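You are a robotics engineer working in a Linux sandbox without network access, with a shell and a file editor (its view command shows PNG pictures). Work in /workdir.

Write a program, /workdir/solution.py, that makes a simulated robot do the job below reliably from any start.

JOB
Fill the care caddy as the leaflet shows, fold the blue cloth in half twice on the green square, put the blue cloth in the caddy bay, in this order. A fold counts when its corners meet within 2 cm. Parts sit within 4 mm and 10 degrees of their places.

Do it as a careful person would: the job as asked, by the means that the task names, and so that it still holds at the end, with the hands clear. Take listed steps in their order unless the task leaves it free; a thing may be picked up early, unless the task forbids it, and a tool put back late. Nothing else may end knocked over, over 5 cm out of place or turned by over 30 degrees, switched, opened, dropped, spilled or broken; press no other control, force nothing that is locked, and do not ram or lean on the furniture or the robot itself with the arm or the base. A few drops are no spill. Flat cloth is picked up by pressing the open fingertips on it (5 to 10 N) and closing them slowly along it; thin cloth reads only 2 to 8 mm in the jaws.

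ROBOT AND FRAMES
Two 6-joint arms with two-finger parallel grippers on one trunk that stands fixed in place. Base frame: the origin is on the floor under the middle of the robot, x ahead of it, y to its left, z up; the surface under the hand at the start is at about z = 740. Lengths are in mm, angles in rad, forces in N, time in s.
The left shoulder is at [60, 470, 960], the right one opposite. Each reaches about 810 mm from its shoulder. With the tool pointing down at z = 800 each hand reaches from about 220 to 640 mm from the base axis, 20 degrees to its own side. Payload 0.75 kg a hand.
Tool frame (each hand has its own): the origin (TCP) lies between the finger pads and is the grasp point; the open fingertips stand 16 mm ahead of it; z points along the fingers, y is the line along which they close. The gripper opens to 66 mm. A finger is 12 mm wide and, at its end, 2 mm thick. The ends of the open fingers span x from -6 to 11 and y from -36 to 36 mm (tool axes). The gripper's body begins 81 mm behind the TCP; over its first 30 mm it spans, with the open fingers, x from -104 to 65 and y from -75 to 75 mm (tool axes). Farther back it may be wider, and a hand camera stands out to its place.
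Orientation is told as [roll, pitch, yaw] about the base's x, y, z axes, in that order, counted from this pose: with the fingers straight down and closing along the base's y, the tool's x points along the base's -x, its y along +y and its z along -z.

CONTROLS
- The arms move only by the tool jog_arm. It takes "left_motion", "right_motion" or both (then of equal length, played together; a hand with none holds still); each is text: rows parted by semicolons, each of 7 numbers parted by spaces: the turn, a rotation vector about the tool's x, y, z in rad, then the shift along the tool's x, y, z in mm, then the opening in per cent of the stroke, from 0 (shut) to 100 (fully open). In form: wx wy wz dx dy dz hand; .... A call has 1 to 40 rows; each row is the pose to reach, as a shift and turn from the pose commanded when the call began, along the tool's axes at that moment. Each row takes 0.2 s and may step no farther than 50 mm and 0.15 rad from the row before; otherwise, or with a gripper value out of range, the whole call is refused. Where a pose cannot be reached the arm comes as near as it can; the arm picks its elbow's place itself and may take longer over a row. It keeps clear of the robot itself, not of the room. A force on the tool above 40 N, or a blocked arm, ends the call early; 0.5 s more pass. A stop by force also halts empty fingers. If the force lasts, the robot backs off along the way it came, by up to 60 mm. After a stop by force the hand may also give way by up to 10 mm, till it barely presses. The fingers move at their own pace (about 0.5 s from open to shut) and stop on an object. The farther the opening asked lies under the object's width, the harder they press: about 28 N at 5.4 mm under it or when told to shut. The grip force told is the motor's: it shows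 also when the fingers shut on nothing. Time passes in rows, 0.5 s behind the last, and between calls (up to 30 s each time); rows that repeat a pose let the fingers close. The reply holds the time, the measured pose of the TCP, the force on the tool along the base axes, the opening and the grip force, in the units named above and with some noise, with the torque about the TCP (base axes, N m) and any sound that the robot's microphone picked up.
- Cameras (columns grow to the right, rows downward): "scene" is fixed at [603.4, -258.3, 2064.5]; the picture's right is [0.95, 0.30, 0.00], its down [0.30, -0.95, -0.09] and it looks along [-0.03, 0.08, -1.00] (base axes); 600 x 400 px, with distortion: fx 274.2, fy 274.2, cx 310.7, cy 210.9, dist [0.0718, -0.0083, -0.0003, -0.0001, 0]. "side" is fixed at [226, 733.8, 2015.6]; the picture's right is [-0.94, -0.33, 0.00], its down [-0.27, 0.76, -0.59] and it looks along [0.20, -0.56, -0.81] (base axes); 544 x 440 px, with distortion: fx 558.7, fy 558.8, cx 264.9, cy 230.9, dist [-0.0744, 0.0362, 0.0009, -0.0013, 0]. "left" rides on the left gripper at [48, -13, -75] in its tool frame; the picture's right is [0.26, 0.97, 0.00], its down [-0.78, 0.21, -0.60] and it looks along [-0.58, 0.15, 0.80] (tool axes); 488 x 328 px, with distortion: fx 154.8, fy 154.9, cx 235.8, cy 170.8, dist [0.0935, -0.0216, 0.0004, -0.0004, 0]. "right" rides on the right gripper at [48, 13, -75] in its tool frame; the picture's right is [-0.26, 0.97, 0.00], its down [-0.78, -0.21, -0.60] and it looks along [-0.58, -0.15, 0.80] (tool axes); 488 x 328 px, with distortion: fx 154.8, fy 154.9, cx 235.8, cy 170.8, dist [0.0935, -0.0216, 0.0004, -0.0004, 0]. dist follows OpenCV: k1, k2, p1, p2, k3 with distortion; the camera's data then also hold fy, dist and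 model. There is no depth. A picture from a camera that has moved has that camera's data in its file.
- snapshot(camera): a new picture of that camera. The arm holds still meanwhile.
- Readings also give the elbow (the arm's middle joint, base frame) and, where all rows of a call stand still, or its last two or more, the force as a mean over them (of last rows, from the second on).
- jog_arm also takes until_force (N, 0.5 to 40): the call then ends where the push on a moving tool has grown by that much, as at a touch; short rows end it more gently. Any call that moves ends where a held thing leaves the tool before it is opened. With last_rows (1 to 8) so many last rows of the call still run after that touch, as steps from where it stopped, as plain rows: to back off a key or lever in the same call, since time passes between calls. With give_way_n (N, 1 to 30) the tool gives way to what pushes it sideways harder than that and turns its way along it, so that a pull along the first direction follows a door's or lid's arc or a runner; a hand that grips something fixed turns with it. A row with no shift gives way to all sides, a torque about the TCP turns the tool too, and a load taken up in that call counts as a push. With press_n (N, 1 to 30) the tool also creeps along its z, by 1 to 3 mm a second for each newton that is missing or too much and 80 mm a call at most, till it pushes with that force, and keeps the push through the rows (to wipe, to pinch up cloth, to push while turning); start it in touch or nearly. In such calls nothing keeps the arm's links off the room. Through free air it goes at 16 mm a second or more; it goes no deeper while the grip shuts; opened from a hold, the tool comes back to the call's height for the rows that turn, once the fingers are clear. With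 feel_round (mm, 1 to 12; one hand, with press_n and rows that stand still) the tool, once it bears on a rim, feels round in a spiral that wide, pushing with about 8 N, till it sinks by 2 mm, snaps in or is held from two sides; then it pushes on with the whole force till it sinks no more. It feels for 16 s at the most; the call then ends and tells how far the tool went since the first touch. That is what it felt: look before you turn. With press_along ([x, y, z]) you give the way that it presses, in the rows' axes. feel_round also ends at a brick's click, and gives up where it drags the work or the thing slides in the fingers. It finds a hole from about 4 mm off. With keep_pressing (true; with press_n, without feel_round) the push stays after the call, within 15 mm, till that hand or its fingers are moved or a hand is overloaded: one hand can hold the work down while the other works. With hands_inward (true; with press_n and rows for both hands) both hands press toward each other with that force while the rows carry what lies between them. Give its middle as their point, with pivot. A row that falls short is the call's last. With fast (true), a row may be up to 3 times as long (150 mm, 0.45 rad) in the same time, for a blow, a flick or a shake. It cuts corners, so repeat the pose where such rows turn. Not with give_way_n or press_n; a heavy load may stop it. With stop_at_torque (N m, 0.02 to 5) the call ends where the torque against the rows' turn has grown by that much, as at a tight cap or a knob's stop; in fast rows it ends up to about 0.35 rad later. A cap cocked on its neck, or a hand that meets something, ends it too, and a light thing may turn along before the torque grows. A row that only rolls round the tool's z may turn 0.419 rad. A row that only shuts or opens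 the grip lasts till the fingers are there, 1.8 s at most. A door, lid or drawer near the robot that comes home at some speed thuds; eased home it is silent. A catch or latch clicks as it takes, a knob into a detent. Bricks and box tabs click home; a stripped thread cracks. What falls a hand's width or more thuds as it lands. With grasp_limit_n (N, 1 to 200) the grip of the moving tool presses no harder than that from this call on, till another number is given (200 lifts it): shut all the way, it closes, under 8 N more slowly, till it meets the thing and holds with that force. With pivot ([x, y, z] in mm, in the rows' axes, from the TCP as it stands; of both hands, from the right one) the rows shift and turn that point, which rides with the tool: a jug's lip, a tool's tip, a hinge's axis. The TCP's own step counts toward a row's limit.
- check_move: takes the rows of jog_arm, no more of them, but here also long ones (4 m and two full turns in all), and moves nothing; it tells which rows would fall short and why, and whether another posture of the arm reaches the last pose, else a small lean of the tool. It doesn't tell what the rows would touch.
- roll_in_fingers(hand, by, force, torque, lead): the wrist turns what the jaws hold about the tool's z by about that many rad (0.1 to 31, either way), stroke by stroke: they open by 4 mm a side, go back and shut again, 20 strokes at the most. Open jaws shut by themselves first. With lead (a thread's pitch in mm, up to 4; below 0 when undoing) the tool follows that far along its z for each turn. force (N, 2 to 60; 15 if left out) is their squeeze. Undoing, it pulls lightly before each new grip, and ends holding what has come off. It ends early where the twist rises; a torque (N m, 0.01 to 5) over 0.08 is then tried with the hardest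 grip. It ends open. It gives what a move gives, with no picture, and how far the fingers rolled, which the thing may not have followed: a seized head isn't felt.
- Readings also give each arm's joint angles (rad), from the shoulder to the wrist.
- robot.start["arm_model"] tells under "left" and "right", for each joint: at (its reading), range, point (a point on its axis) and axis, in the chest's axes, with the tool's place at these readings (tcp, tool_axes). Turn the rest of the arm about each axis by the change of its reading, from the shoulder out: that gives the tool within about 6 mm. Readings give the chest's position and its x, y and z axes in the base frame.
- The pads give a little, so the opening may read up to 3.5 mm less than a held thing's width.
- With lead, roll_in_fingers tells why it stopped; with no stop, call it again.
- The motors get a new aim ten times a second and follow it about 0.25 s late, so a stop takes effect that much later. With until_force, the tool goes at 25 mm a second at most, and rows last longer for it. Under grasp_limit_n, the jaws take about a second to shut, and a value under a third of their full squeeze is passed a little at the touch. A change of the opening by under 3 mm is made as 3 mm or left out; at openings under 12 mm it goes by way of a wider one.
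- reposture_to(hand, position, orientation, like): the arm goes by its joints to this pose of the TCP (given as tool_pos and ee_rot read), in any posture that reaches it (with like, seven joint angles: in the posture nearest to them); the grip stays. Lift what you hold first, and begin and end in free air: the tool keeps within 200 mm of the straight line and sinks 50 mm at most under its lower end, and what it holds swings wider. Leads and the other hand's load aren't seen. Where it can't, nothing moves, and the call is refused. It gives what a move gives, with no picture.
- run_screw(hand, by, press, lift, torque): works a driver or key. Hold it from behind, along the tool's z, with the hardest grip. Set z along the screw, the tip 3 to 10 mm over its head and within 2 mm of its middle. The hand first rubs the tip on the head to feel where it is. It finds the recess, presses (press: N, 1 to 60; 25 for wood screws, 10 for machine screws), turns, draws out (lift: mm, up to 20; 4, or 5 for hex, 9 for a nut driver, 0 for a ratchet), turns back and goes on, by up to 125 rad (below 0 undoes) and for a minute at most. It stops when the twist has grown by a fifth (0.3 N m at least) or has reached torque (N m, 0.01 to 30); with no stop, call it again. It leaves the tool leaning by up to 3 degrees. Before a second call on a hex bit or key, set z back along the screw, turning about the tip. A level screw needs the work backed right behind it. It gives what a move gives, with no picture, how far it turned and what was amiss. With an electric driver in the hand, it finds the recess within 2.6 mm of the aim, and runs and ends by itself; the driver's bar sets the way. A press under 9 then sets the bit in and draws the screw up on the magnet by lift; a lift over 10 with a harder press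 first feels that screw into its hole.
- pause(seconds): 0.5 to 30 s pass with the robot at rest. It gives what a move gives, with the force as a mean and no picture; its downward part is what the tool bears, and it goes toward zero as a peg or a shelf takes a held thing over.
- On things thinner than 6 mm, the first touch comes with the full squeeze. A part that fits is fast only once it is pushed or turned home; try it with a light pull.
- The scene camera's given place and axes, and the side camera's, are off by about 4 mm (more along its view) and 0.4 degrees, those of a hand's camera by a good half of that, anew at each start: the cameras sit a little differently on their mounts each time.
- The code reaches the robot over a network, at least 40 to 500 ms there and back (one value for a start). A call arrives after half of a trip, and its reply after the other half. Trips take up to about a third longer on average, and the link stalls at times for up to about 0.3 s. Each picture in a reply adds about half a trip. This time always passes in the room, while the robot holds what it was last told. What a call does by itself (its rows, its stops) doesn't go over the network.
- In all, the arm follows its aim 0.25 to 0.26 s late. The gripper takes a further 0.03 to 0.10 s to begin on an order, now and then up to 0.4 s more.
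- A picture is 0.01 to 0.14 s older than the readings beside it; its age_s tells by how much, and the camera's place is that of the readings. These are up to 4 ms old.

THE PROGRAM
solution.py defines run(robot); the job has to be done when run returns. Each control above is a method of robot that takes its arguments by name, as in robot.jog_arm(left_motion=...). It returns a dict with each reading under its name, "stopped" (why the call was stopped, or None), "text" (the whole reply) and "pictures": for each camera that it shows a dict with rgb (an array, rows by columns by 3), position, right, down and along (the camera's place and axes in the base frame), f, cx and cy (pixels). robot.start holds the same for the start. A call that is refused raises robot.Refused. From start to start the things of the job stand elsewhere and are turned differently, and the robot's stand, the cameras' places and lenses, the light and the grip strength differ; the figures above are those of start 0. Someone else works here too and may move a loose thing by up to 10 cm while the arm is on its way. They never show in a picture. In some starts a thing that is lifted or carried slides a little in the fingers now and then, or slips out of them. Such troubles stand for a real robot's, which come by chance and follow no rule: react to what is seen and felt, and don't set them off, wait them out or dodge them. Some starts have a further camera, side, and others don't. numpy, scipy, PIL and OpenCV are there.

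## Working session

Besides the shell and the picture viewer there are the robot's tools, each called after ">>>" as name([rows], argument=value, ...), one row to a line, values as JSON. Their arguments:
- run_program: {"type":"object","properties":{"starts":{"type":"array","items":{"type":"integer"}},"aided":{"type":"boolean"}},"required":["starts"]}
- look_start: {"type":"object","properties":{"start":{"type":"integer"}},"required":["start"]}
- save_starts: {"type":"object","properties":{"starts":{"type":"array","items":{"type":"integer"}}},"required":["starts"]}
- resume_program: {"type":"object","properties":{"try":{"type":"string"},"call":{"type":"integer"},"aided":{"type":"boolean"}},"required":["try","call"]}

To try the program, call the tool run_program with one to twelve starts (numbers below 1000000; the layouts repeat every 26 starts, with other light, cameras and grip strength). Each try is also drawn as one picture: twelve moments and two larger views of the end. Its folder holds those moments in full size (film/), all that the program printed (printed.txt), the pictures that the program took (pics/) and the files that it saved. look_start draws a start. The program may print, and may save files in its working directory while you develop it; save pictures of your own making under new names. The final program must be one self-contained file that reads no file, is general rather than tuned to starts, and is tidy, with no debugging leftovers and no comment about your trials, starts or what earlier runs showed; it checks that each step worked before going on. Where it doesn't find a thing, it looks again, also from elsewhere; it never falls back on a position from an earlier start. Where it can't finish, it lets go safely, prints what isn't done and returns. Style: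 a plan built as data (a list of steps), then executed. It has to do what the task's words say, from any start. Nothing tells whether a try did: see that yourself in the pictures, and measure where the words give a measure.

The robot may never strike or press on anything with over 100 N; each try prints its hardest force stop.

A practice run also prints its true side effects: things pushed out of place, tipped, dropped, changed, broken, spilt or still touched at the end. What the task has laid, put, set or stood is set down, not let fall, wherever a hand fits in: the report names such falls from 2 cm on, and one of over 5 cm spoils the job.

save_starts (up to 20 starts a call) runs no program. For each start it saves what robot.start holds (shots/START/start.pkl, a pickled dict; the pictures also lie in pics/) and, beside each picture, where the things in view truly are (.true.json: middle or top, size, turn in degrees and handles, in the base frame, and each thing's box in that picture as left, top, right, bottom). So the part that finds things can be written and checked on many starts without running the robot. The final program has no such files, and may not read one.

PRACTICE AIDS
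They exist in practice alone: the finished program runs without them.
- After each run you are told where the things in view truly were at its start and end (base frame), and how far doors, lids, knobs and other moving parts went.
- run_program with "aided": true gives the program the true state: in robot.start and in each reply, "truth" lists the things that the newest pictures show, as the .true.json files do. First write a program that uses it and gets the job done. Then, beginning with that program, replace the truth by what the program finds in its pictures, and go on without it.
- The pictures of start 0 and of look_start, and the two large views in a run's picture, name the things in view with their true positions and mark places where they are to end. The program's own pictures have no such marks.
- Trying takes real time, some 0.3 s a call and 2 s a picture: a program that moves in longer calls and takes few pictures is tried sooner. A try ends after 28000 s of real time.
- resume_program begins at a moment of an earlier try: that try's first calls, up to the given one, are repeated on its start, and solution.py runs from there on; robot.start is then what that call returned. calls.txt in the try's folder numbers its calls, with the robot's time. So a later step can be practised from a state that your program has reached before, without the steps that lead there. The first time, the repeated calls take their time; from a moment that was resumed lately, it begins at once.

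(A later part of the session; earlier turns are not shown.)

View /workdir/v/a.png

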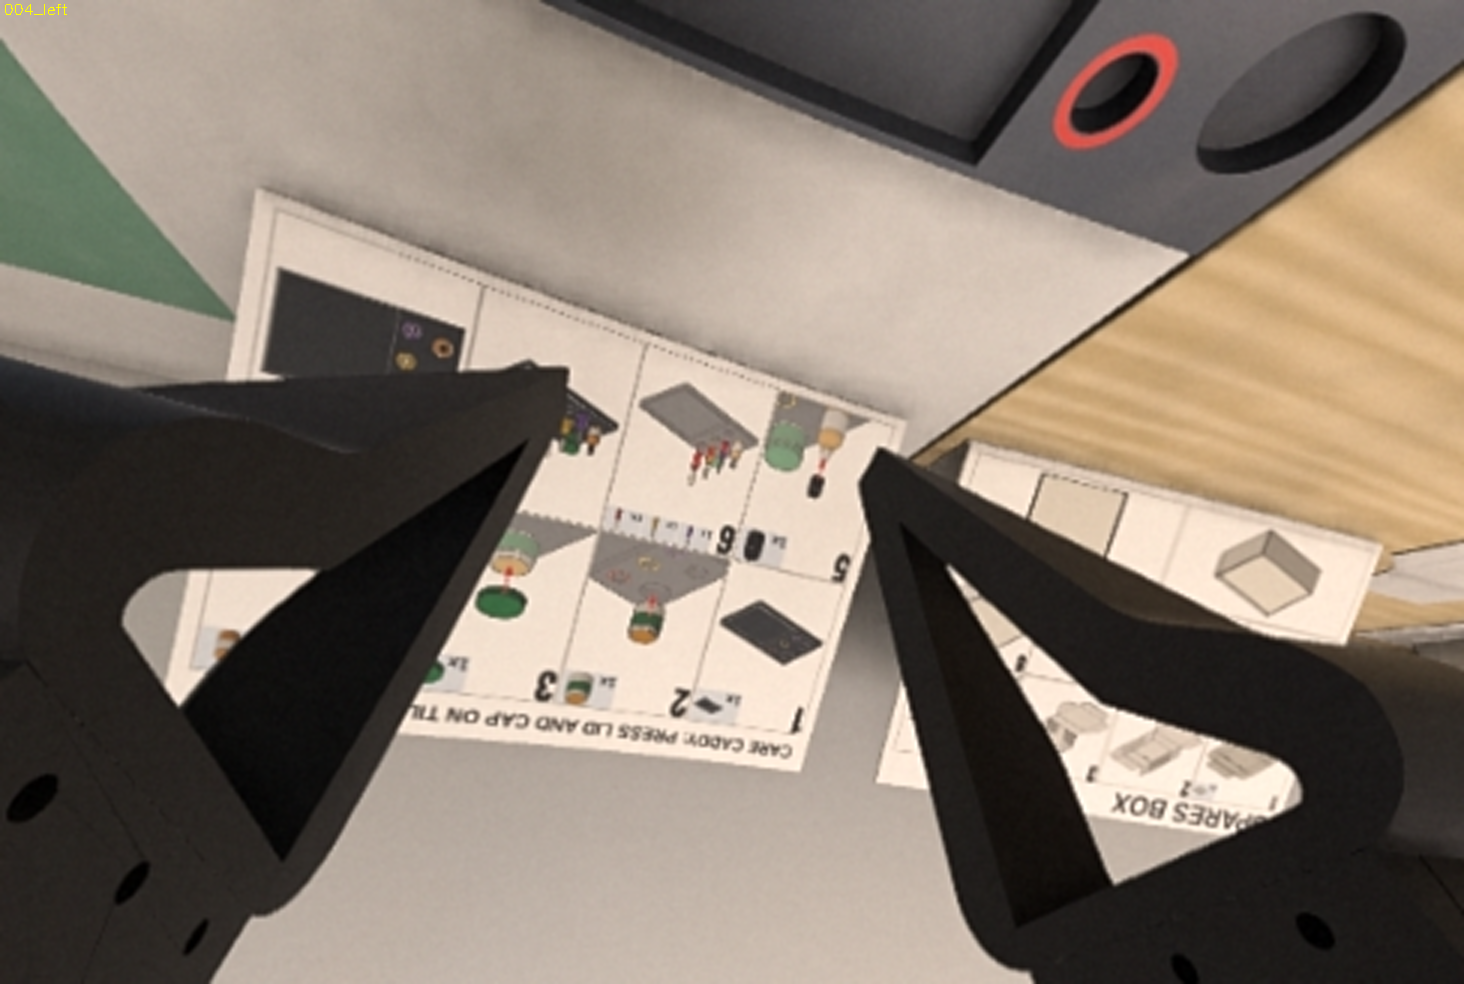

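View /workdir/v/b.png

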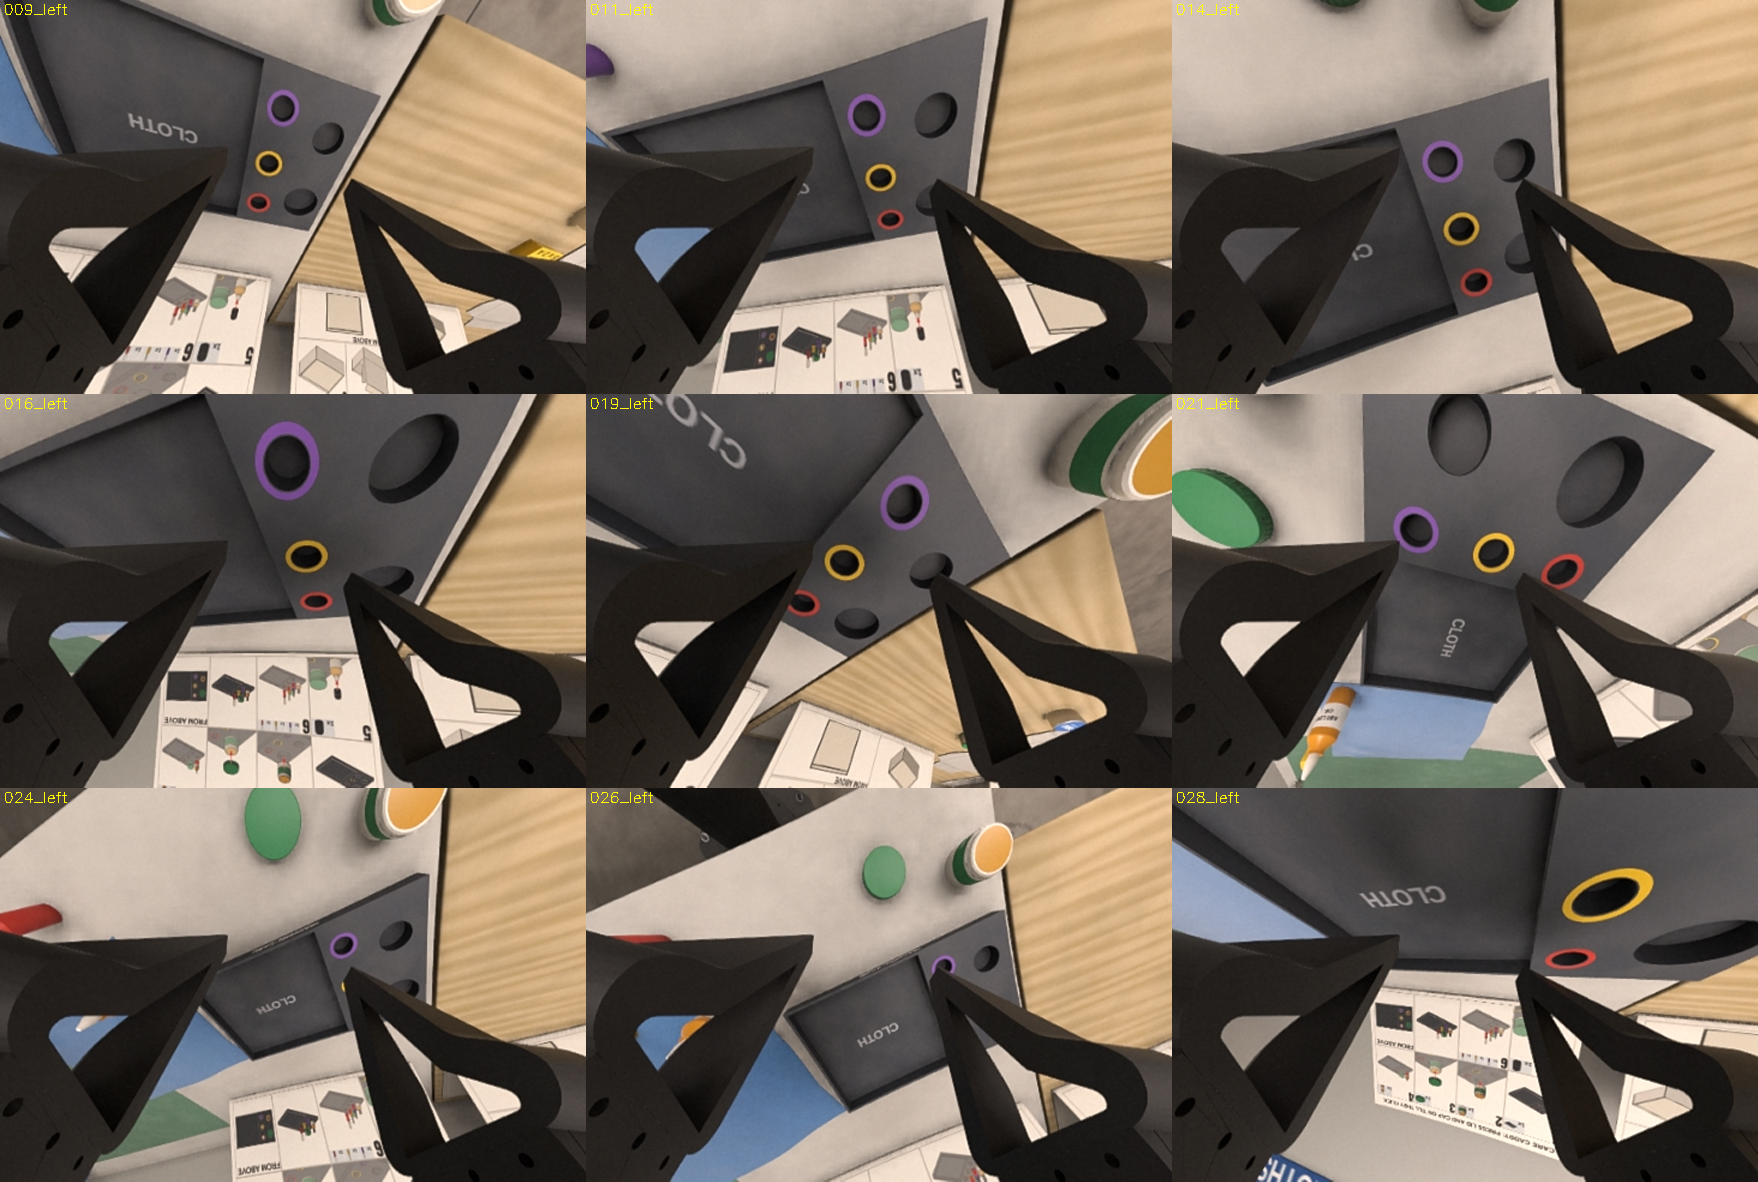

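```bash
cd /workdir; cat > t_cam.py <<'E'
import numpy as np, cv2, pickle
from scipy.spatial.transform import Rotation as Rot
class Cam:
    def __init__(s,p):
        s.rgb=p['rgb']; s.pos=np.array(p['position'],float)
        R=np.array([p['right'],p['down'],p['along']],float).T
        u,_,vt=np.linalg.svd(R); s.R=u@vt
        s.K=np.array([[p['f'],0,p['cx']],[0,p.get('fy',p['f']),p['cy']],[0,0,1.]]); s.dist=np.array(p.get('dist',np.zeros(5)),float)
    def px(s,P,pos=None,R=None):
        pos=s.pos if pos is None else pos; R=s.R if R is None else R
        c=(np.asarray(P,float)-pos)@R; z=np.maximum(c[...,2],1e-3); x=c[...,0]/z; y=c[...,1]/z
        k1,k2,p1,p2,k3=s.dist; r2=np.minimum(x*x+y*y,3.8); f=1+r2*(k1+r2*(k2+r2*k3))
        return np.stack([s.K[0,0]*(x*f+2*p1*x*y+p2*(r2+2*x*x))+s.K[0,2], s.K[1,1]*(y*f+p1*(r2+2*y*y)+2*p2*x*y)+s.K[1,2]],-1)
    def ray(s,uv):
        n=cv2.undistortPointsIter(np.asarray(uv,float).reshape(-1,1,2),s.K,s.dist,None,None,(3,30,1e-9)).reshape(-1,2)
        return np.c_[n,np.ones(len(n))]@s.R.T
    def hit(s,uv,z):
        d=s.ray(uv); return s.pos+d*((z-s.pos[2])/d[:,2])[:,None]
    def ortho(s,x0,x1,y0,y1,z,res):
        X,Y=np.meshgrid(np.arange(x1,x0,-res),np.arange(y1,y0,-res),indexing='ij')
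        uv=s.px(np.stack([X,Y,0*X+z],-1)).astype(np.float32)
        return cv2.remap(s.rgb,uv[...,0],uv[...,1],cv2.INTER_CUBIC)
E
cat > t1.py <<'E'
from t_cam import *
import json,glob
# ring centres from all fixed-camera views, relative to the caddy
acc=[]
for s in range(26):
    d=pickle.load(open(f'shots/{s}/start.pkl','rb')); th={t['name']:t for t in json.load(open(f'shots/{s}/pics/000_scene.true.json'))['things']}
    c=th['care caddy']['centre']
    for n in('scene','side'):
        acc.append(Cam(d['pictures'][n]).ortho(c[0]-120,c[0]+120,c[1]-180,c[1]+180,760,0.5))
m=np.median(np.array(acc),0).astype(np.uint8)
log=pickle.load(open('runs/003_start0/log.pkl','rb'))
o=[Cam(l[2]['pictures']['left']).ortho(512-120,512+120,155-180,155+180,760,0.5) for l in log[3:8]]
ims=[m]+o
for im in ims:
    cv2.rectangle(im,(60,50),(660,430),(0,255,0),1)
cv2.imwrite('v/a.png',np.vstack([np.hstack(ims[i:i+2]) for i in (0,2,4)])[:,:,::-1])
E
python3 t1.py
```

```text
(no output)
```

View /workdir/v/a.png

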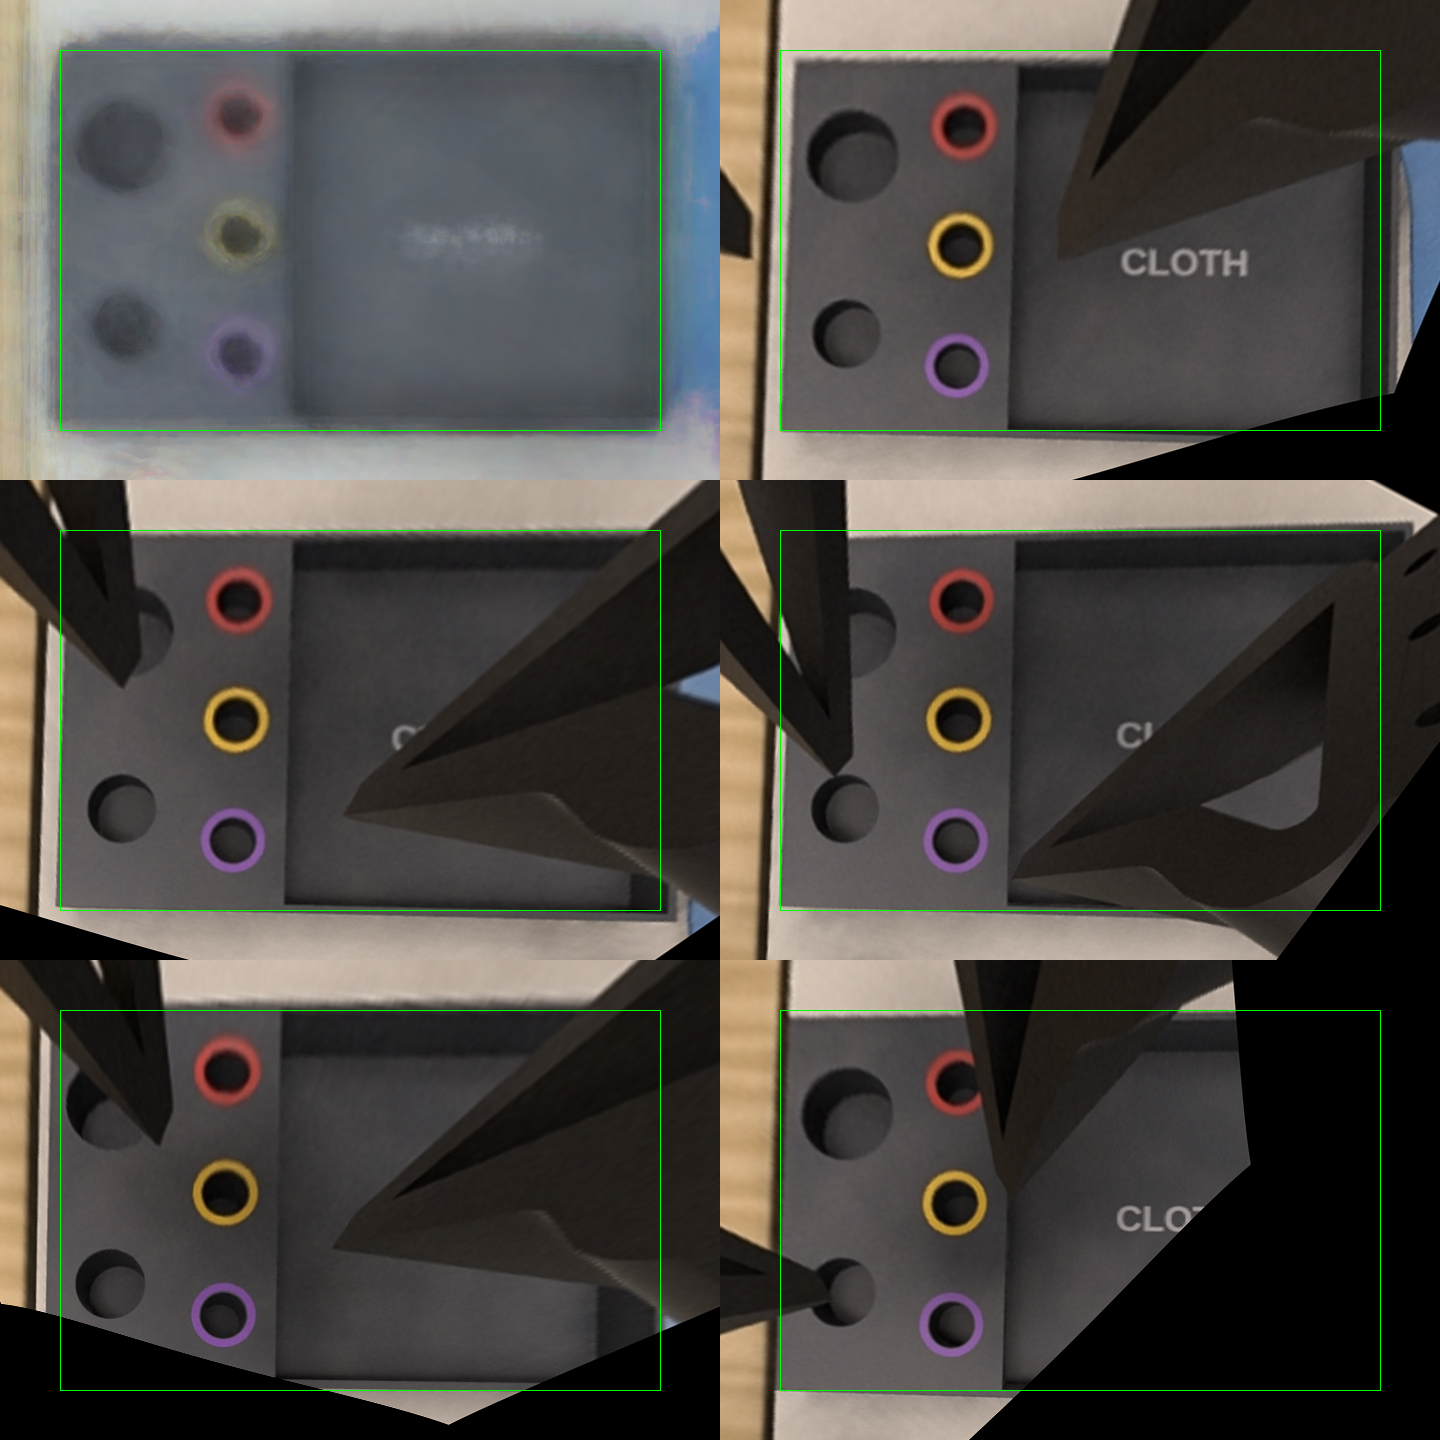

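```bash
cd /workdir; mkdir -p dev; cp t_cam.py dev/; cat > dev/kin.py <<'E'
import numpy as np
from scipy.spatial.transform import Rotation as Rot
R0=np.diag([-1.,1,-1])
def rot(v): return Rot.from_rotvec(v).as_matrix()
def rvec(R): return Rot.from_matrix(R).as_rotvec()
def pose(r,h):
    return np.array(r[h+'_tool_pos'],float), Rot.from_euler('xyz',r[h+'_ee_rot']).as_matrix()@R0
def aim(yaw,tilt=0,spin=0,side=0):
    return Rot.from_euler('ZYX',[yaw,-tilt,side],degrees=True).as_matrix()@Rot.from_euler('z',spin,degrees=True).as_matrix()@R0
L1,L2,L3=305.9,300.,199.7
def ik(h,p,R):
    sg=1 if h=='right' else -1
    S=np.array([60,-470.*sg,960]); z=R[:,2]; W=p-L3*z-S
    psi=np.arctan2(W[1],W[0]); r=np.hypot(W[0],W[1]); d=np.hypot(r,W[2])
    if d>L1+L2-1 or d<100: return None
    el=np.arctan2(W[2],r)
    e1=el+np.arccos((L1**2+d*d-L2**2)/(2*L1*d)); e2=el-np.arccos((L2**2+d*d-L1**2)/(2*L2*d))
    n=np.array([-np.sin(psi),np.cos(psi),0]); f=np.array([np.cos(psi)*np.cos(e2),np.sin(psi)*np.cos(e2),np.sin(e2)]); u=np.cross(f,n)
    a=np.arctan2(z@n,-z@u); q5=np.arccos(np.clip(z@f,-1,1))
    if abs(a)>np.pi/2: a-=np.pi*np.sign(a); q5=-q5
    n2=np.cos(a)*n+np.sin(a)*u
    b=np.arctan2(R[:,1]@np.cross(z,n2),R[:,1]@n2)
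    q2=1.3748-e1
    return np.array([sg*psi,q2,np.pi/2-q2-e2,sg*a,q5,sg*b])
def fk(h,q):
    sg=1 if h=='right' else -1
    S=np.array([60,-470.*sg,960]); psi=sg*q[0]; e1=1.3748-q[1]; e2=np.pi/2-q[1]-q[2]; a=sg*q[3]; b=sg*q[5]
    hd=np.array([np.cos(psi),np.sin(psi),0]); Z=np.array([0,0,1.]); n=np.cross(Z,hd)
    E=S+L1*(np.cos(e1)*hd+np.sin(e1)*Z); f=np.cos(e2)*hd+np.sin(e2)*Z; W=E+L2*f; u=np.cross(f,n)
    n2=np.cos(a)*n+np.sin(a)*u; z=rot(n2*q[4])@f; y=rot(z*b)@n2; R=np.c_[np.cross(y,z),y,z]; p=W+L3*z
    ax=np.array([sg*Z,n,n,sg*f,n2,sg*z]); pt=np.array([S,S,E,W,W,W])
    J=np.r_[np.cross(ax,p-pt).T,ax.T]
    return p,R,J
def joints(r,h): return np.array(r[h+'_joint angles'])[[0,1,3,4,5,6]]
def reach(h,p,R):
    S=np.array([60,470. if h=='left' else -470.,960]); return np.linalg.norm(p-L3*R[:,2]-S)
class B:
    def __init__(s,robot):
        s.robot=robot; s.r=robot.start; s.cmd={h:pose(s.r,h) for h in('left','right')}; s.log=[]; s.g={'left':100,'right':100}
    def move(s,h,p,R,g=None,step=35,hold=1,quiet=True,**kw):
        p=np.array(p,float); g=s.g[h] if g is None else g; s.g[h]=g
        p0,Ra=s.cmd[h]; d=Ra.T@(p-p0); w=rvec(Ra.T@R)
        n=int(max(1,np.ceil(np.linalg.norm(d)/step),np.ceil(np.linalg.norm(w)/0.13)))
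        rows=';'.join(' '.join('%.4f'%v for v in [*(w*k/n),*(d*k/n),g]) for k in list(range(1,n+1))+[n]*hold)
        s.r=s.robot.jog_arm(**{h+'_motion':rows},**kw); s.cmd[h]=(p,R)
        pm,Rm=pose(s.r,h)
        extra=[l for l in s.r['text'].split('\n') if not l.startswith(('left_','right_','chest','clock','left joints','right joints'))]
        s.log.append(('move',h,{k:v for k,v in s.r.items() if k!='pictures'},s.cmd[h]))
        if extra or not quiet: print('move',h,np.round(p),'err',np.round(pm-p,1),np.round(np.degrees(rvec(Rm@R.T)),1),'F',s.r[h+'_contact_force'],s.r[h+'_gripper_width'],s.r['stopped'],extra)
        return s.r
    def snap(s,c):
        r=s.robot.snapshot(camera=c)
        s.log.append(('snap',c,{k:v for k,v in s.r.items() if k!='pictures'},r['pictures'][c],r.get('truth')))
        return r
E
cat > solution.py <<'E'
import sys,pickle; sys.path.insert(0,'/workdir/dev')
from kin import *
def run(robot):
    b=B(robot); rng=np.random.default_rng(1)
    th={t['name']:t for t in robot.start['truth']}; c=np.array(th['care caddy']['centre']); T=c+[0,90,10]
    camL=np.array([48,-13,-75.]); alongL=np.array([-.58,.15,.8])
    for h,n in(('left',30),('right',16)):
        k=0
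        if h=='right':
            b.move('left',[350,350,950],aim(-20))
        while k<n:
            S=np.array([60,470 if h=='left' else -470])
            p=T+[rng.uniform(-200,60),rng.uniform(-250,120),0]; p[2]=rng.uniform(810,930)
            if p[0]<c[0]-40 or p[1]<c[1]-100: p[2]=max(p[2],900)
            hd=np.degrees(np.arctan2(p[1]-S[1],p[0]-S[0]))
            R=aim(hd,rng.uniform(-20,35),rng.uniform(-100,100),rng.uniform(-15,15))
            q=ik(h,p,R)
            if q is None or reach(h,p,R)>590 or q[4]>2.05 or q[4]<0.4: continue
            v=R.T@(T-p)-camL*[1,1 if h=='left' else -1,1]; d=np.linalg.norm(v); v/=d
            if not(-0.6<v[0]<-0.05 and abs(v[1])<0.3 and v[2]>0 and d<420): continue
            pp,RR=b.cmd[h]
            if min(pp[2],p[2])<900 and (pp[0]<c[0]-40 or p[0]<c[0]-40 or pp[1]<c[1]-100 or p[1]<c[1]-100):
                b.move(h,[pp[0],pp[1],max(pp[2],900)],RR); b.move(h,[p[0],p[1],max(p[2],900)],R)
            b.move(h,p,R); b.snap(h); k+=1
    pickle.dump((b.log,robot.start),open('log.pkl','wb'))
E
python3 -c "
import sys;sys.path.insert(0,'dev')
from kin import *
import pickle
for s in range(4):
  d=pickle.load(open(f'shots/{s}/start.pkl','rb'))
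  for h in('left','right'):
    q=ik(h,*pose(d,h)); print(np.round(q-joints(d,h),4), np.round(fk(h,q)[0]-pose(d,h)[0],2),np.round(rvec(fk(h,q)[1]@pose(d,h)[1].T),4))
"
```

```text
[ 0.0006 -0.0001 -0.001  -0.0009  0.0009  0.0009] [ 0.  0. -0.] [-0. -0. -0.]
[-0.0009  0.0002 -0.0003 -0.0007 -0.0013  0.001 ] [ 0. -0.  0.] [0. 0. 0.]
[-0.0001 -0.0004  0.0009 -0.0008 -0.0009  0.0009] [ 0. -0. -0.] [0. 0. 0.]
[ 0.0011 -0.0006 -0.0002  0.0007 -0.0003  0.0011] [-0. -0.  0.] [-0.  0.  0.]
[-0.0001 -0.0013  0.0018 -0.0014 -0.0019  0.0009] [ 0. -0.  0.] [-0. -0. -0.]
[ 0.0011 -0.0001  0.0009 -0.0015 -0.001   0.0009] [0. 0. 0.] [ 0. -0. -0.]
[-0.0001 -0.001   0.0031 -0.0002 -0.0029  0.0004] [ 0. -0. -0.] [-0. -0.  0.]
[ 0.0006 -0.0006  0.0007  0.0004 -0.0025 -0.0004] [0. 0. 0.] [ 0. -0.  0.]
```

>>> run_program(starts=[0,1,2,6], aided=true)

```text
start 0: the program ran to its end; ended at 152 s after 111 calls; force stops 0; side effects: none; picture: runs/004_start0/film.png
truly, at the start (base frame, mm): grease tub middle [353.0, 278.0, 764.0], turned -93.0 degrees; oil bottle middle [391.0, -51.0, 786.0], turned -162.0 degrees; red nozzle brush middle [297.0, -61.0, 793.0], turned -71.0 degrees; yellow nozzle brush middle [362.0, -158.0, 795.0], turned -90.0 degrees; purple nozzle brush middle [375.0, 31.0, 793.0], turned -76.0 degrees; grease tub lid middle [324.0, 187.0, 746.0], turned 103.0 degrees; oil bottle cap middle [316.0, -163.0, 749.0], turned -60.0 degrees; blue cloth middle [496.0, -157.0, 741.0], its own corners [[338.0, -28.0, 741.0], [365.0, -307.0, 741.0], [647.0, -282.0, 741.0], [617.0, -3.0, 743.0]], 100% lying open; green square top [577.0, -515.0, 740.0], turned 90.0 degrees; caddy bay top [512.0, 100.0, 744.0], turned 90.0 degrees; care caddy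 middle [512.0, 155.0, 750.0], turned -90.0 degrees
truly, at the end (base frame, mm): grease tub middle [353.0, 278.0, 764.0], turned -93.0 degrees; oil bottle middle [391.0, -51.0, 786.0], turned -162.0 degrees; red nozzle brush middle [297.0, -61.0, 793.0], turned -71.0 degrees; yellow nozzle brush middle [362.0, -158.0, 795.0], turned -90.0 degrees; purple nozzle brush middle [375.0, 31.0, 793.0], turned -76.0 degrees; grease tub lid middle [324.0, 187.0, 746.0], turned 103.0 degrees; oil bottle cap middle [316.0, -163.0, 749.0], turned -60.0 degrees; blue cloth middle [496.0, -157.0, 741.0], its own corners [[338.0, -28.0, 741.0], [365.0, -307.0, 741.0], [647.0, -282.0, 741.0], [617.0, -3.0, 743.0]], 100% lying open; green square top [577.0, -515.0, 740.0], turned 90.0 degrees; caddy bay top [512.0, 100.0, 744.0], turned 90.0 degrees; care caddy middle [512.0, 155.0, 750.0], turned -90.0 degrees; caddy leaflet middle [850.0, 68.0, 873.0], turned -95.0 degrees; seal tin middle [472.0, 717.0, 750.0], turned -78.0 degrees

start 1: the program ran to its end; ended at 170 s after 109 calls; force stops 0; side effects: none; picture: runs/004_start1/film.png
truly, at the start (base frame, mm): grease tub middle [318.0, 280.0, 764.0], turned 23.0 degrees; oil bottle middle [314.0, 113.0, 785.0], turned -151.0 degrees; red nozzle brush middle [277.0, -146.0, 793.0], turned -61.0 degrees; yellow nozzle brush middle [325.0, -76.0, 793.0], turned -124.0 degrees; purple nozzle brush middle [327.0, 33.0, 793.0], turned -76.0 degrees; grease tub lid middle [275.0, 195.0, 746.0], turned 81.0 degrees; oil bottle cap middle [294.0, -17.0, 749.0], turned 88.0 degrees; blue cloth middle [452.0, -188.0, 741.0], its own corners [[265.0, -106.0, 741.0], [363.0, -365.0, 741.0], [630.0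, -271.0, 741.0], [529.0, -8.0, 743.0]], 100% lying open; green square top [527.0, -515.0, 740.0], turned 90.0 degrees; caddy bay top [462.0, 100.0, 744.0], turned 90.0 degrees; care caddy middle [462.0, 155.0, 750.0], turned -90.0 degrees
truly, at the end (base frame, mm): grease tub middle [318.0, 280.0, 764.0], turned 23.0 degrees; oil bottle middle [314.0, 113.0, 785.0], turned -151.0 degrees; red nozzle brush middle [277.0, -146.0, 793.0], turned -61.0 degrees; yellow nozzle brush middle [325.0, -76.0, 793.0], turned -124.0 degrees; purple nozzle brush middle [327.0, 33.0, 793.0], turned -76.0 degrees; grease tub lid middle [275.0, 195.0, 746.0], turned 81.0 degrees; oil bottle cap middle [294.0, -17.0, 749.0], turned 88.0 degrees; blue cloth middle [452.0, -188.0, 741.0], its own corners [[265.0, -106.0, 741.0], [363.0, -365.0, 741.0], [630.0, -271.0, 741.0], [529.0, -8.0, 743.0]], 100% lying open; green square top [527.0, -515.0, 740.0], turned 90.0 degrees; caddy bay top [462.0, 100.0, 744.0], turned 90.0 degrees; care caddy middle [462.0, 155.0, 750.0], turned -90.0 degrees; caddy leaflet middle [817.0, 32.0, 873.0], turned -91.0 degrees; seal tin middle [422.0, 717.0, 750.0], turned -78.0 degrees; fuse carton middle [512.0, 713.0, 750.0], turned -96.0 degrees

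start 2: the program ran to its end; ended at 164 s after 109 calls; force stops 0; side effects: none; picture: runs/004_start2/film.png
truly, at the start (base frame, mm): grease tub middle [373.0, 237.0, 764.0], turned 151.0 degrees; oil bottle middle [304.0, 66.0, 785.0], turned 139.0 degrees; red nozzle brush middle [290.0, -78.0, 793.0], turned -102.0 degrees; yellow nozzle brush middle [313.0, -134.0, 793.0], turned -98.0 degrees; purple nozzle brush middle [417.0, -84.0, 795.0], turned -79.0 degrees; grease tub lid middle [318.0, 147.0, 746.0], turned -174.0 degrees; oil bottle cap middle [352.0, 51.0, 749.0], turned -167.0 degrees; blue cloth middle [545.0, -183.0, 741.0], its own corners [[396.0, -41.0, 741.0], [402.0, -319.0, 741.0], [685.0, -320.0, 741.0], [678.0, -40.0, 743.0]], 100% lying open; green square top [577.0, -565.0, 740.0], turned 90.0 degrees; caddy bay top [512.0, 50.0, 744.0], turned 90.0 degrees; care caddy middle [512.0, 105.0, 750.0], turned -90.0 degrees
truly, at the end (base frame, mm): grease tub middle [373.0, 237.0, 764.0], turned 151.0 degrees; oil bottle middle [304.0, 66.0, 785.0], turned 139.0 degrees; red nozzle brush middle [290.0, -78.0, 793.0], turned -102.0 degrees; yellow nozzle brush middle [313.0, -134.0, 793.0], turned -98.0 degrees; purple nozzle brush middle [417.0, -84.0, 795.0], turned -79.0 degrees; grease tub lid middle [318.0, 147.0, 746.0], turned -174.0 degrees; oil bottle cap middle [352.0, 51.0, 749.0], turned -167.0 degrees; blue cloth middle [545.0, -183.0, 741.0], its own corners [[396.0, -41.0, 741.0], [402.0, -319.0, 741.0], [685.0, -320.0, 741.0], [678.0, -40.0, 743.0]], 100% lying open; green square top [577.0, -565.0, 740.0], turned 90.0 degrees; caddy bay top [512.0, 50.0, 744.0], turned 90.0 degrees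; care caddy middle [512.0, 105.0, 750.0], turned -90.0 degrees; caddy leaflet middle [872.0, 12.0, 873.0], turned -88.0 degrees; seal tin middle [472.0, 667.0, 750.0], turned -78.0 degrees; fuse carton middle [562.0, 663.0, 750.0], turned -96.0 degrees

start 6: the program ran to its end; ended at 149 s after 109 calls; force stops 0; side effects: none; picture: runs/004_start6/film.png
truly, at the start (base frame, mm): grease tub middle [408.0, 188.0, 764.0], turned 80.0 degrees; oil bottle middle [362.0, -4.0, 785.0], turned -60.0 degrees; red nozzle brush middle [419.0, -105.0, 793.0], turned -71.0 degrees; yellow nozzle brush middle [472.0, -296.0, 794.0], turned -117.0 degrees; purple nozzle brush middle [435.0, -13.0, 793.0], turned -76.0 degrees; grease tub lid middle [394.0, 106.0, 746.0], turned 2.0 degrees; oil bottle cap middle [393.0, -175.0, 749.0], turned 119.0 degrees; blue cloth middle [567.0, -298.0, 741.0], its own corners [[461.0, -121.0, 741.0], [394.0, -394.0, 741.0], [667.0, -466.0, 741.0], [733.0, -193.0, 743.0]], 100% lying open; green square top [627.0, -615.0, 740.0], turned 90.0 degrees; caddy bay top [562.0, 0.0, 744.0], turned 90.0 degrees; care caddy middle [562.0, 55.0, 750.0], turned -90.0 degrees
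truly, at the end (base frame, mm): grease tub middle [408.0, 188.0, 764.0], turned 80.0 degrees; oil bottle middle [362.0, -4.0, 785.0], turned -60.0 degrees; red nozzle brush middle [419.0, -105.0, 793.0], turned -71.0 degrees; yellow nozzle brush middle [472.0, -296.0, 794.0], turned -117.0 degrees; purple nozzle brush middle [435.0, -13.0, 793.0], turned -76.0 degrees; grease tub lid middle [394.0, 106.0, 746.0], turned 2.0 degrees; oil bottle cap middle [393.0, -175.0, 749.0], turned 119.0 degrees; blue cloth middle [567.0, -298.0, 741.0], its own corners [[461.0, -121.0, 741.0], [394.0, -394.0, 741.0], [667.0, -466.0, 741.0], [733.0, -193.0, 743.0]], 100% lying open; green square top [627.0, -615.0, 740.0], turned 90.0 degrees; caddy bay top [562.0, 0.0, 744.0], turned 90.0 degrees; care caddy middle [562.0, 55.0, 750.0], turned -90.0 degrees; caddy leaflet middle [875.0, -16.0, 873.0], turned -89.0 degrees; seal tin middle [522.0, 617.0, 750.0], turned -78.0 degrees; fuse carton middle [612.0, 613.0, 750.0], turned -96.0 degrees
```

```bash
cd /workdir; ls -l --time-style=full-iso runs/004_start*/log.pkl; cat runs/004_start*/printed.txt | head; cat > t2.py <<'E'
import sys; sys.path.insert(0,'dev')
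from kin import *; from t_cam import *
from scipy.optimize import least_squares
from scipy.ndimage import map_coordinates
# finger mask (open) from the variance over all pictures of a run
def masks(log,h):
    a=np.array([l[3]['rgb'] for l in log if l[0]=='snap' and l[1]==h]).astype(float).mean(3)
    m=(np.percentile(a,90,axis=0)<75).astype(np.uint8)
    return cv2.dilate(m,np.ones((7,7),np.uint8))
G0=np.array([60,61,16.25,11,45,118,23,17,60.0])
def model(g):
    P=[];N=[];K=[]
    a=np.linspace(0,2*np.pi,24,endpoint=False); U=np.c_[np.cos(a),np.sin(a),0*a]
    for i,x in enumerate((g[0],0,-g[0])):
        P+=[[x,g[1],0]+U*g[2],[x,g[1],0]+U*g[3]];N+=[-U,U];K+=[np.full(24,1+i),np.full(24,1+i)]
    P+=[[g[4],g[5],0]+U*g[6],[-g[8],g[5],0]+U*g[7]];N+=[U,U];K+=[np.full(48,4)]
    t=np.linspace(-.95,.95,30)
    P+=[np.c_[0*t+95,150*t,0*t],np.c_[0*t-95,150*t,0*t],np.c_[95*t,0*t+150,0*t],np.c_[95*t,0*t-150,0*t]]
    N+=[np.tile(n,(30,1)) for n in([1,0,0],[-1,0,0],[0,1,0],[0,-1,0])];K+=[np.full(120,5)]
    return np.vstack(P),np.vstack(N).astype(float),np.concatenate(K)
def match(cam,mask,P,N,K,pos,R,L):
    uv=cam.px(P,pos,R); T=np.cross(N,[0,0,1.]); t=cam.px(P+T*.1,pos,R)-uv; o=cam.px(P+N*.1,pos,R)-uv
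    n=np.c_[-t[:,1],t[:,0]]; n/=np.linalg.norm(n,axis=1)[:,None]+1e-9; n*=np.sign((n*o).sum(1))[:,None]
    s=np.arange(-L-1,L+1.01,.25); X=uv[:,None]+n[:,None]*s[None,:,None]
    im=cam.rgb.astype(np.float32); H,W=mask.shape
    c=np.stack([map_coordinates(im[...,k],[X[...,1],X[...,0]],order=1) for k in range(3)],-1)
    bad=map_coordinates(mask,[X[...,1],X[...,0]],order=0,cval=1).max(1)>0
    v=np.where((K>=4)[:,None],c.mean(2),c.max(2))
    g=v[:,6:]-v[:,:-6]; s=s[3:-3]
    g=cv2.GaussianBlur(g,(7,1),1.5)
    i=np.clip(np.argmax(g*np.exp(-.5*(s/L)**2),1),1,len(s)-2); j=np.arange(len(P))
    for _ in range(4): i=np.clip(i+(g[j,i+1]>g[j,i])-1*(g[j,i-1]>g[j,i]),1,len(s)-2)
    a,b,cc=g[j,i-1],g[j,i],g[j,i+1]; d=s[i]+.25*np.clip(.5*(a-cc)/np.minimum(a-2*b+cc,-1e-6),-1,1)
    near=((pos-P)*N).sum(1)>0
    ok=~bad&(b>8)&(((P-pos)@R)[:,2]>20)&~((K==5)&near)
    return uv+n*d[:,None],n,ok
def fitcam(cam,mask,C,g,pos=None,R=None):
    P,N,K=model(g); P=P+C
    if pos is None:
        best=(-1,)
        im=cam.rgb.astype(np.float32); mx=im.max(2); ch=(mx-im.min(2)); ch=cv2.GaussianBlur(ch*(1-mask),(0,0),.7)
        a=np.linspace(0,2*np.pi,16,endpoint=False); U=np.c_[np.cos(a),np.sin(a),0*a]
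        def rg(r): return np.vstack([C+[x,61,0]+U*r for x in(60,0,-60)])
        A=np.vstack([rg(13.5),rg(7),rg(20)])
        for dx in np.arange(-30,31,2.5):
          for dy in np.arange(-30,31,2.5):
            uv=cam.px(A+[dx,dy,0]); v=map_coordinates(ch,[uv[:,1],uv[:,0]],order=1); sc=v[:48].mean()-v[48:].mean()
            if sc>best[0]: best=(sc,dx,dy)
        if best[0]<5: return None
        pos=cam.pos-[best[1],best[2],0]; R=cam.R
    for L in(5,4,3,2,1.5,1.5):
        tg,n,ok=match(cam,mask,P,N,K,pos,R,L)
        if ok.sum()<60: return None
        f=lambda x:np.r_[((cam.px(P[ok],pos+x[:3],rot(x[3:]/200)@R)-tg[ok])*n[ok]).sum(1),x*.02]
        r=least_squares(f,np.zeros(6),loss='cauchy',f_scale=L/5); pos=pos+r.x[:3]; R=rot(r.x[3:]/200)@R
    return pos,R,tg,n,ok,np.median(abs(r.fun))
if __name__=='__main__':
  out=[]; g=G0.copy(); g[8]=45
  for s in(0,1,2,6):
    log,st=pickle.load(open(f'runs/004_start{s}/log.pkl','rb')); C=np.array([t for t in st['truth'] if t['name']=='care caddy'][0]['centre'])+[0,0,10.]
    for h in('left','right'):
        m=masks(log,h)
        for i,l in enumerate(log):
            if l[0]=='snap' and l[1]==h:
                cam=Cam(l[3]); r=fitcam(cam,m,C,g)
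                if r: out.append(dict(s=s,h=h,cam=cam,fit=r,rd=l[2],cmd=log[i-1][3],C=C,mask=m))
  print(len(out))
  for it in range(3):
    good=[o for o in out if o['fit'][5]<.35 and o['fit'][4].sum()>120]
    def f(x):
        P=model(x)[0]
        return np.concatenate([((o['cam'].px(P+o['C'],*o['fit'][:2])-o['fit'][2])*o['fit'][3]).sum(1)[o['fit'][4]] for o in good])
    g=least_squares(f,g,loss='cauchy',f_scale=.3).x; print(len(good),g.round(2),np.median([o['fit'][5] for o in out]))
    for o in out: o['fit']=fitcam(o['cam'],o['mask'],o['C'],g,*o['fit'][:2]) or o['fit']
  pickle.dump(out,open('cal.pkl','wb'))
E
time python3 t2.py
```

```text
-rw-r--r-- 1 agent agent 24876052 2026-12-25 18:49:26.994126223 +0000 runs/004_start0/log.pkl
-rw-r--r-- 1 agent agent 24868197 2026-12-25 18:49:40.978125626 +0000 runs/004_start1/log.pkl
-rw-r--r-- 1 agent agent 24869157 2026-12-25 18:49:33.538125944 +0000 runs/004_start2/log.pkl
-rw-r--r-- 1 agent agent 24876324 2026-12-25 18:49:25.347848722 +0000 runs/004_start6/log.pkl
171
161 [ 60.15  61.19  16.1   11.18  44.97 117.72  23.41  17.21  45.14] 0.18200995060489106
159 [ 60.21  61.27  16.05  11.24  44.99 117.7   23.45  17.23  45.23] 0.15207646859822163
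159 [ 60.24  61.32  16.03  11.26  44.98 117.72  23.46  17.23  45.28] 0.14785139543569598
real	0m41.723s
user	0m42.188s
sys	0m0.889s
```

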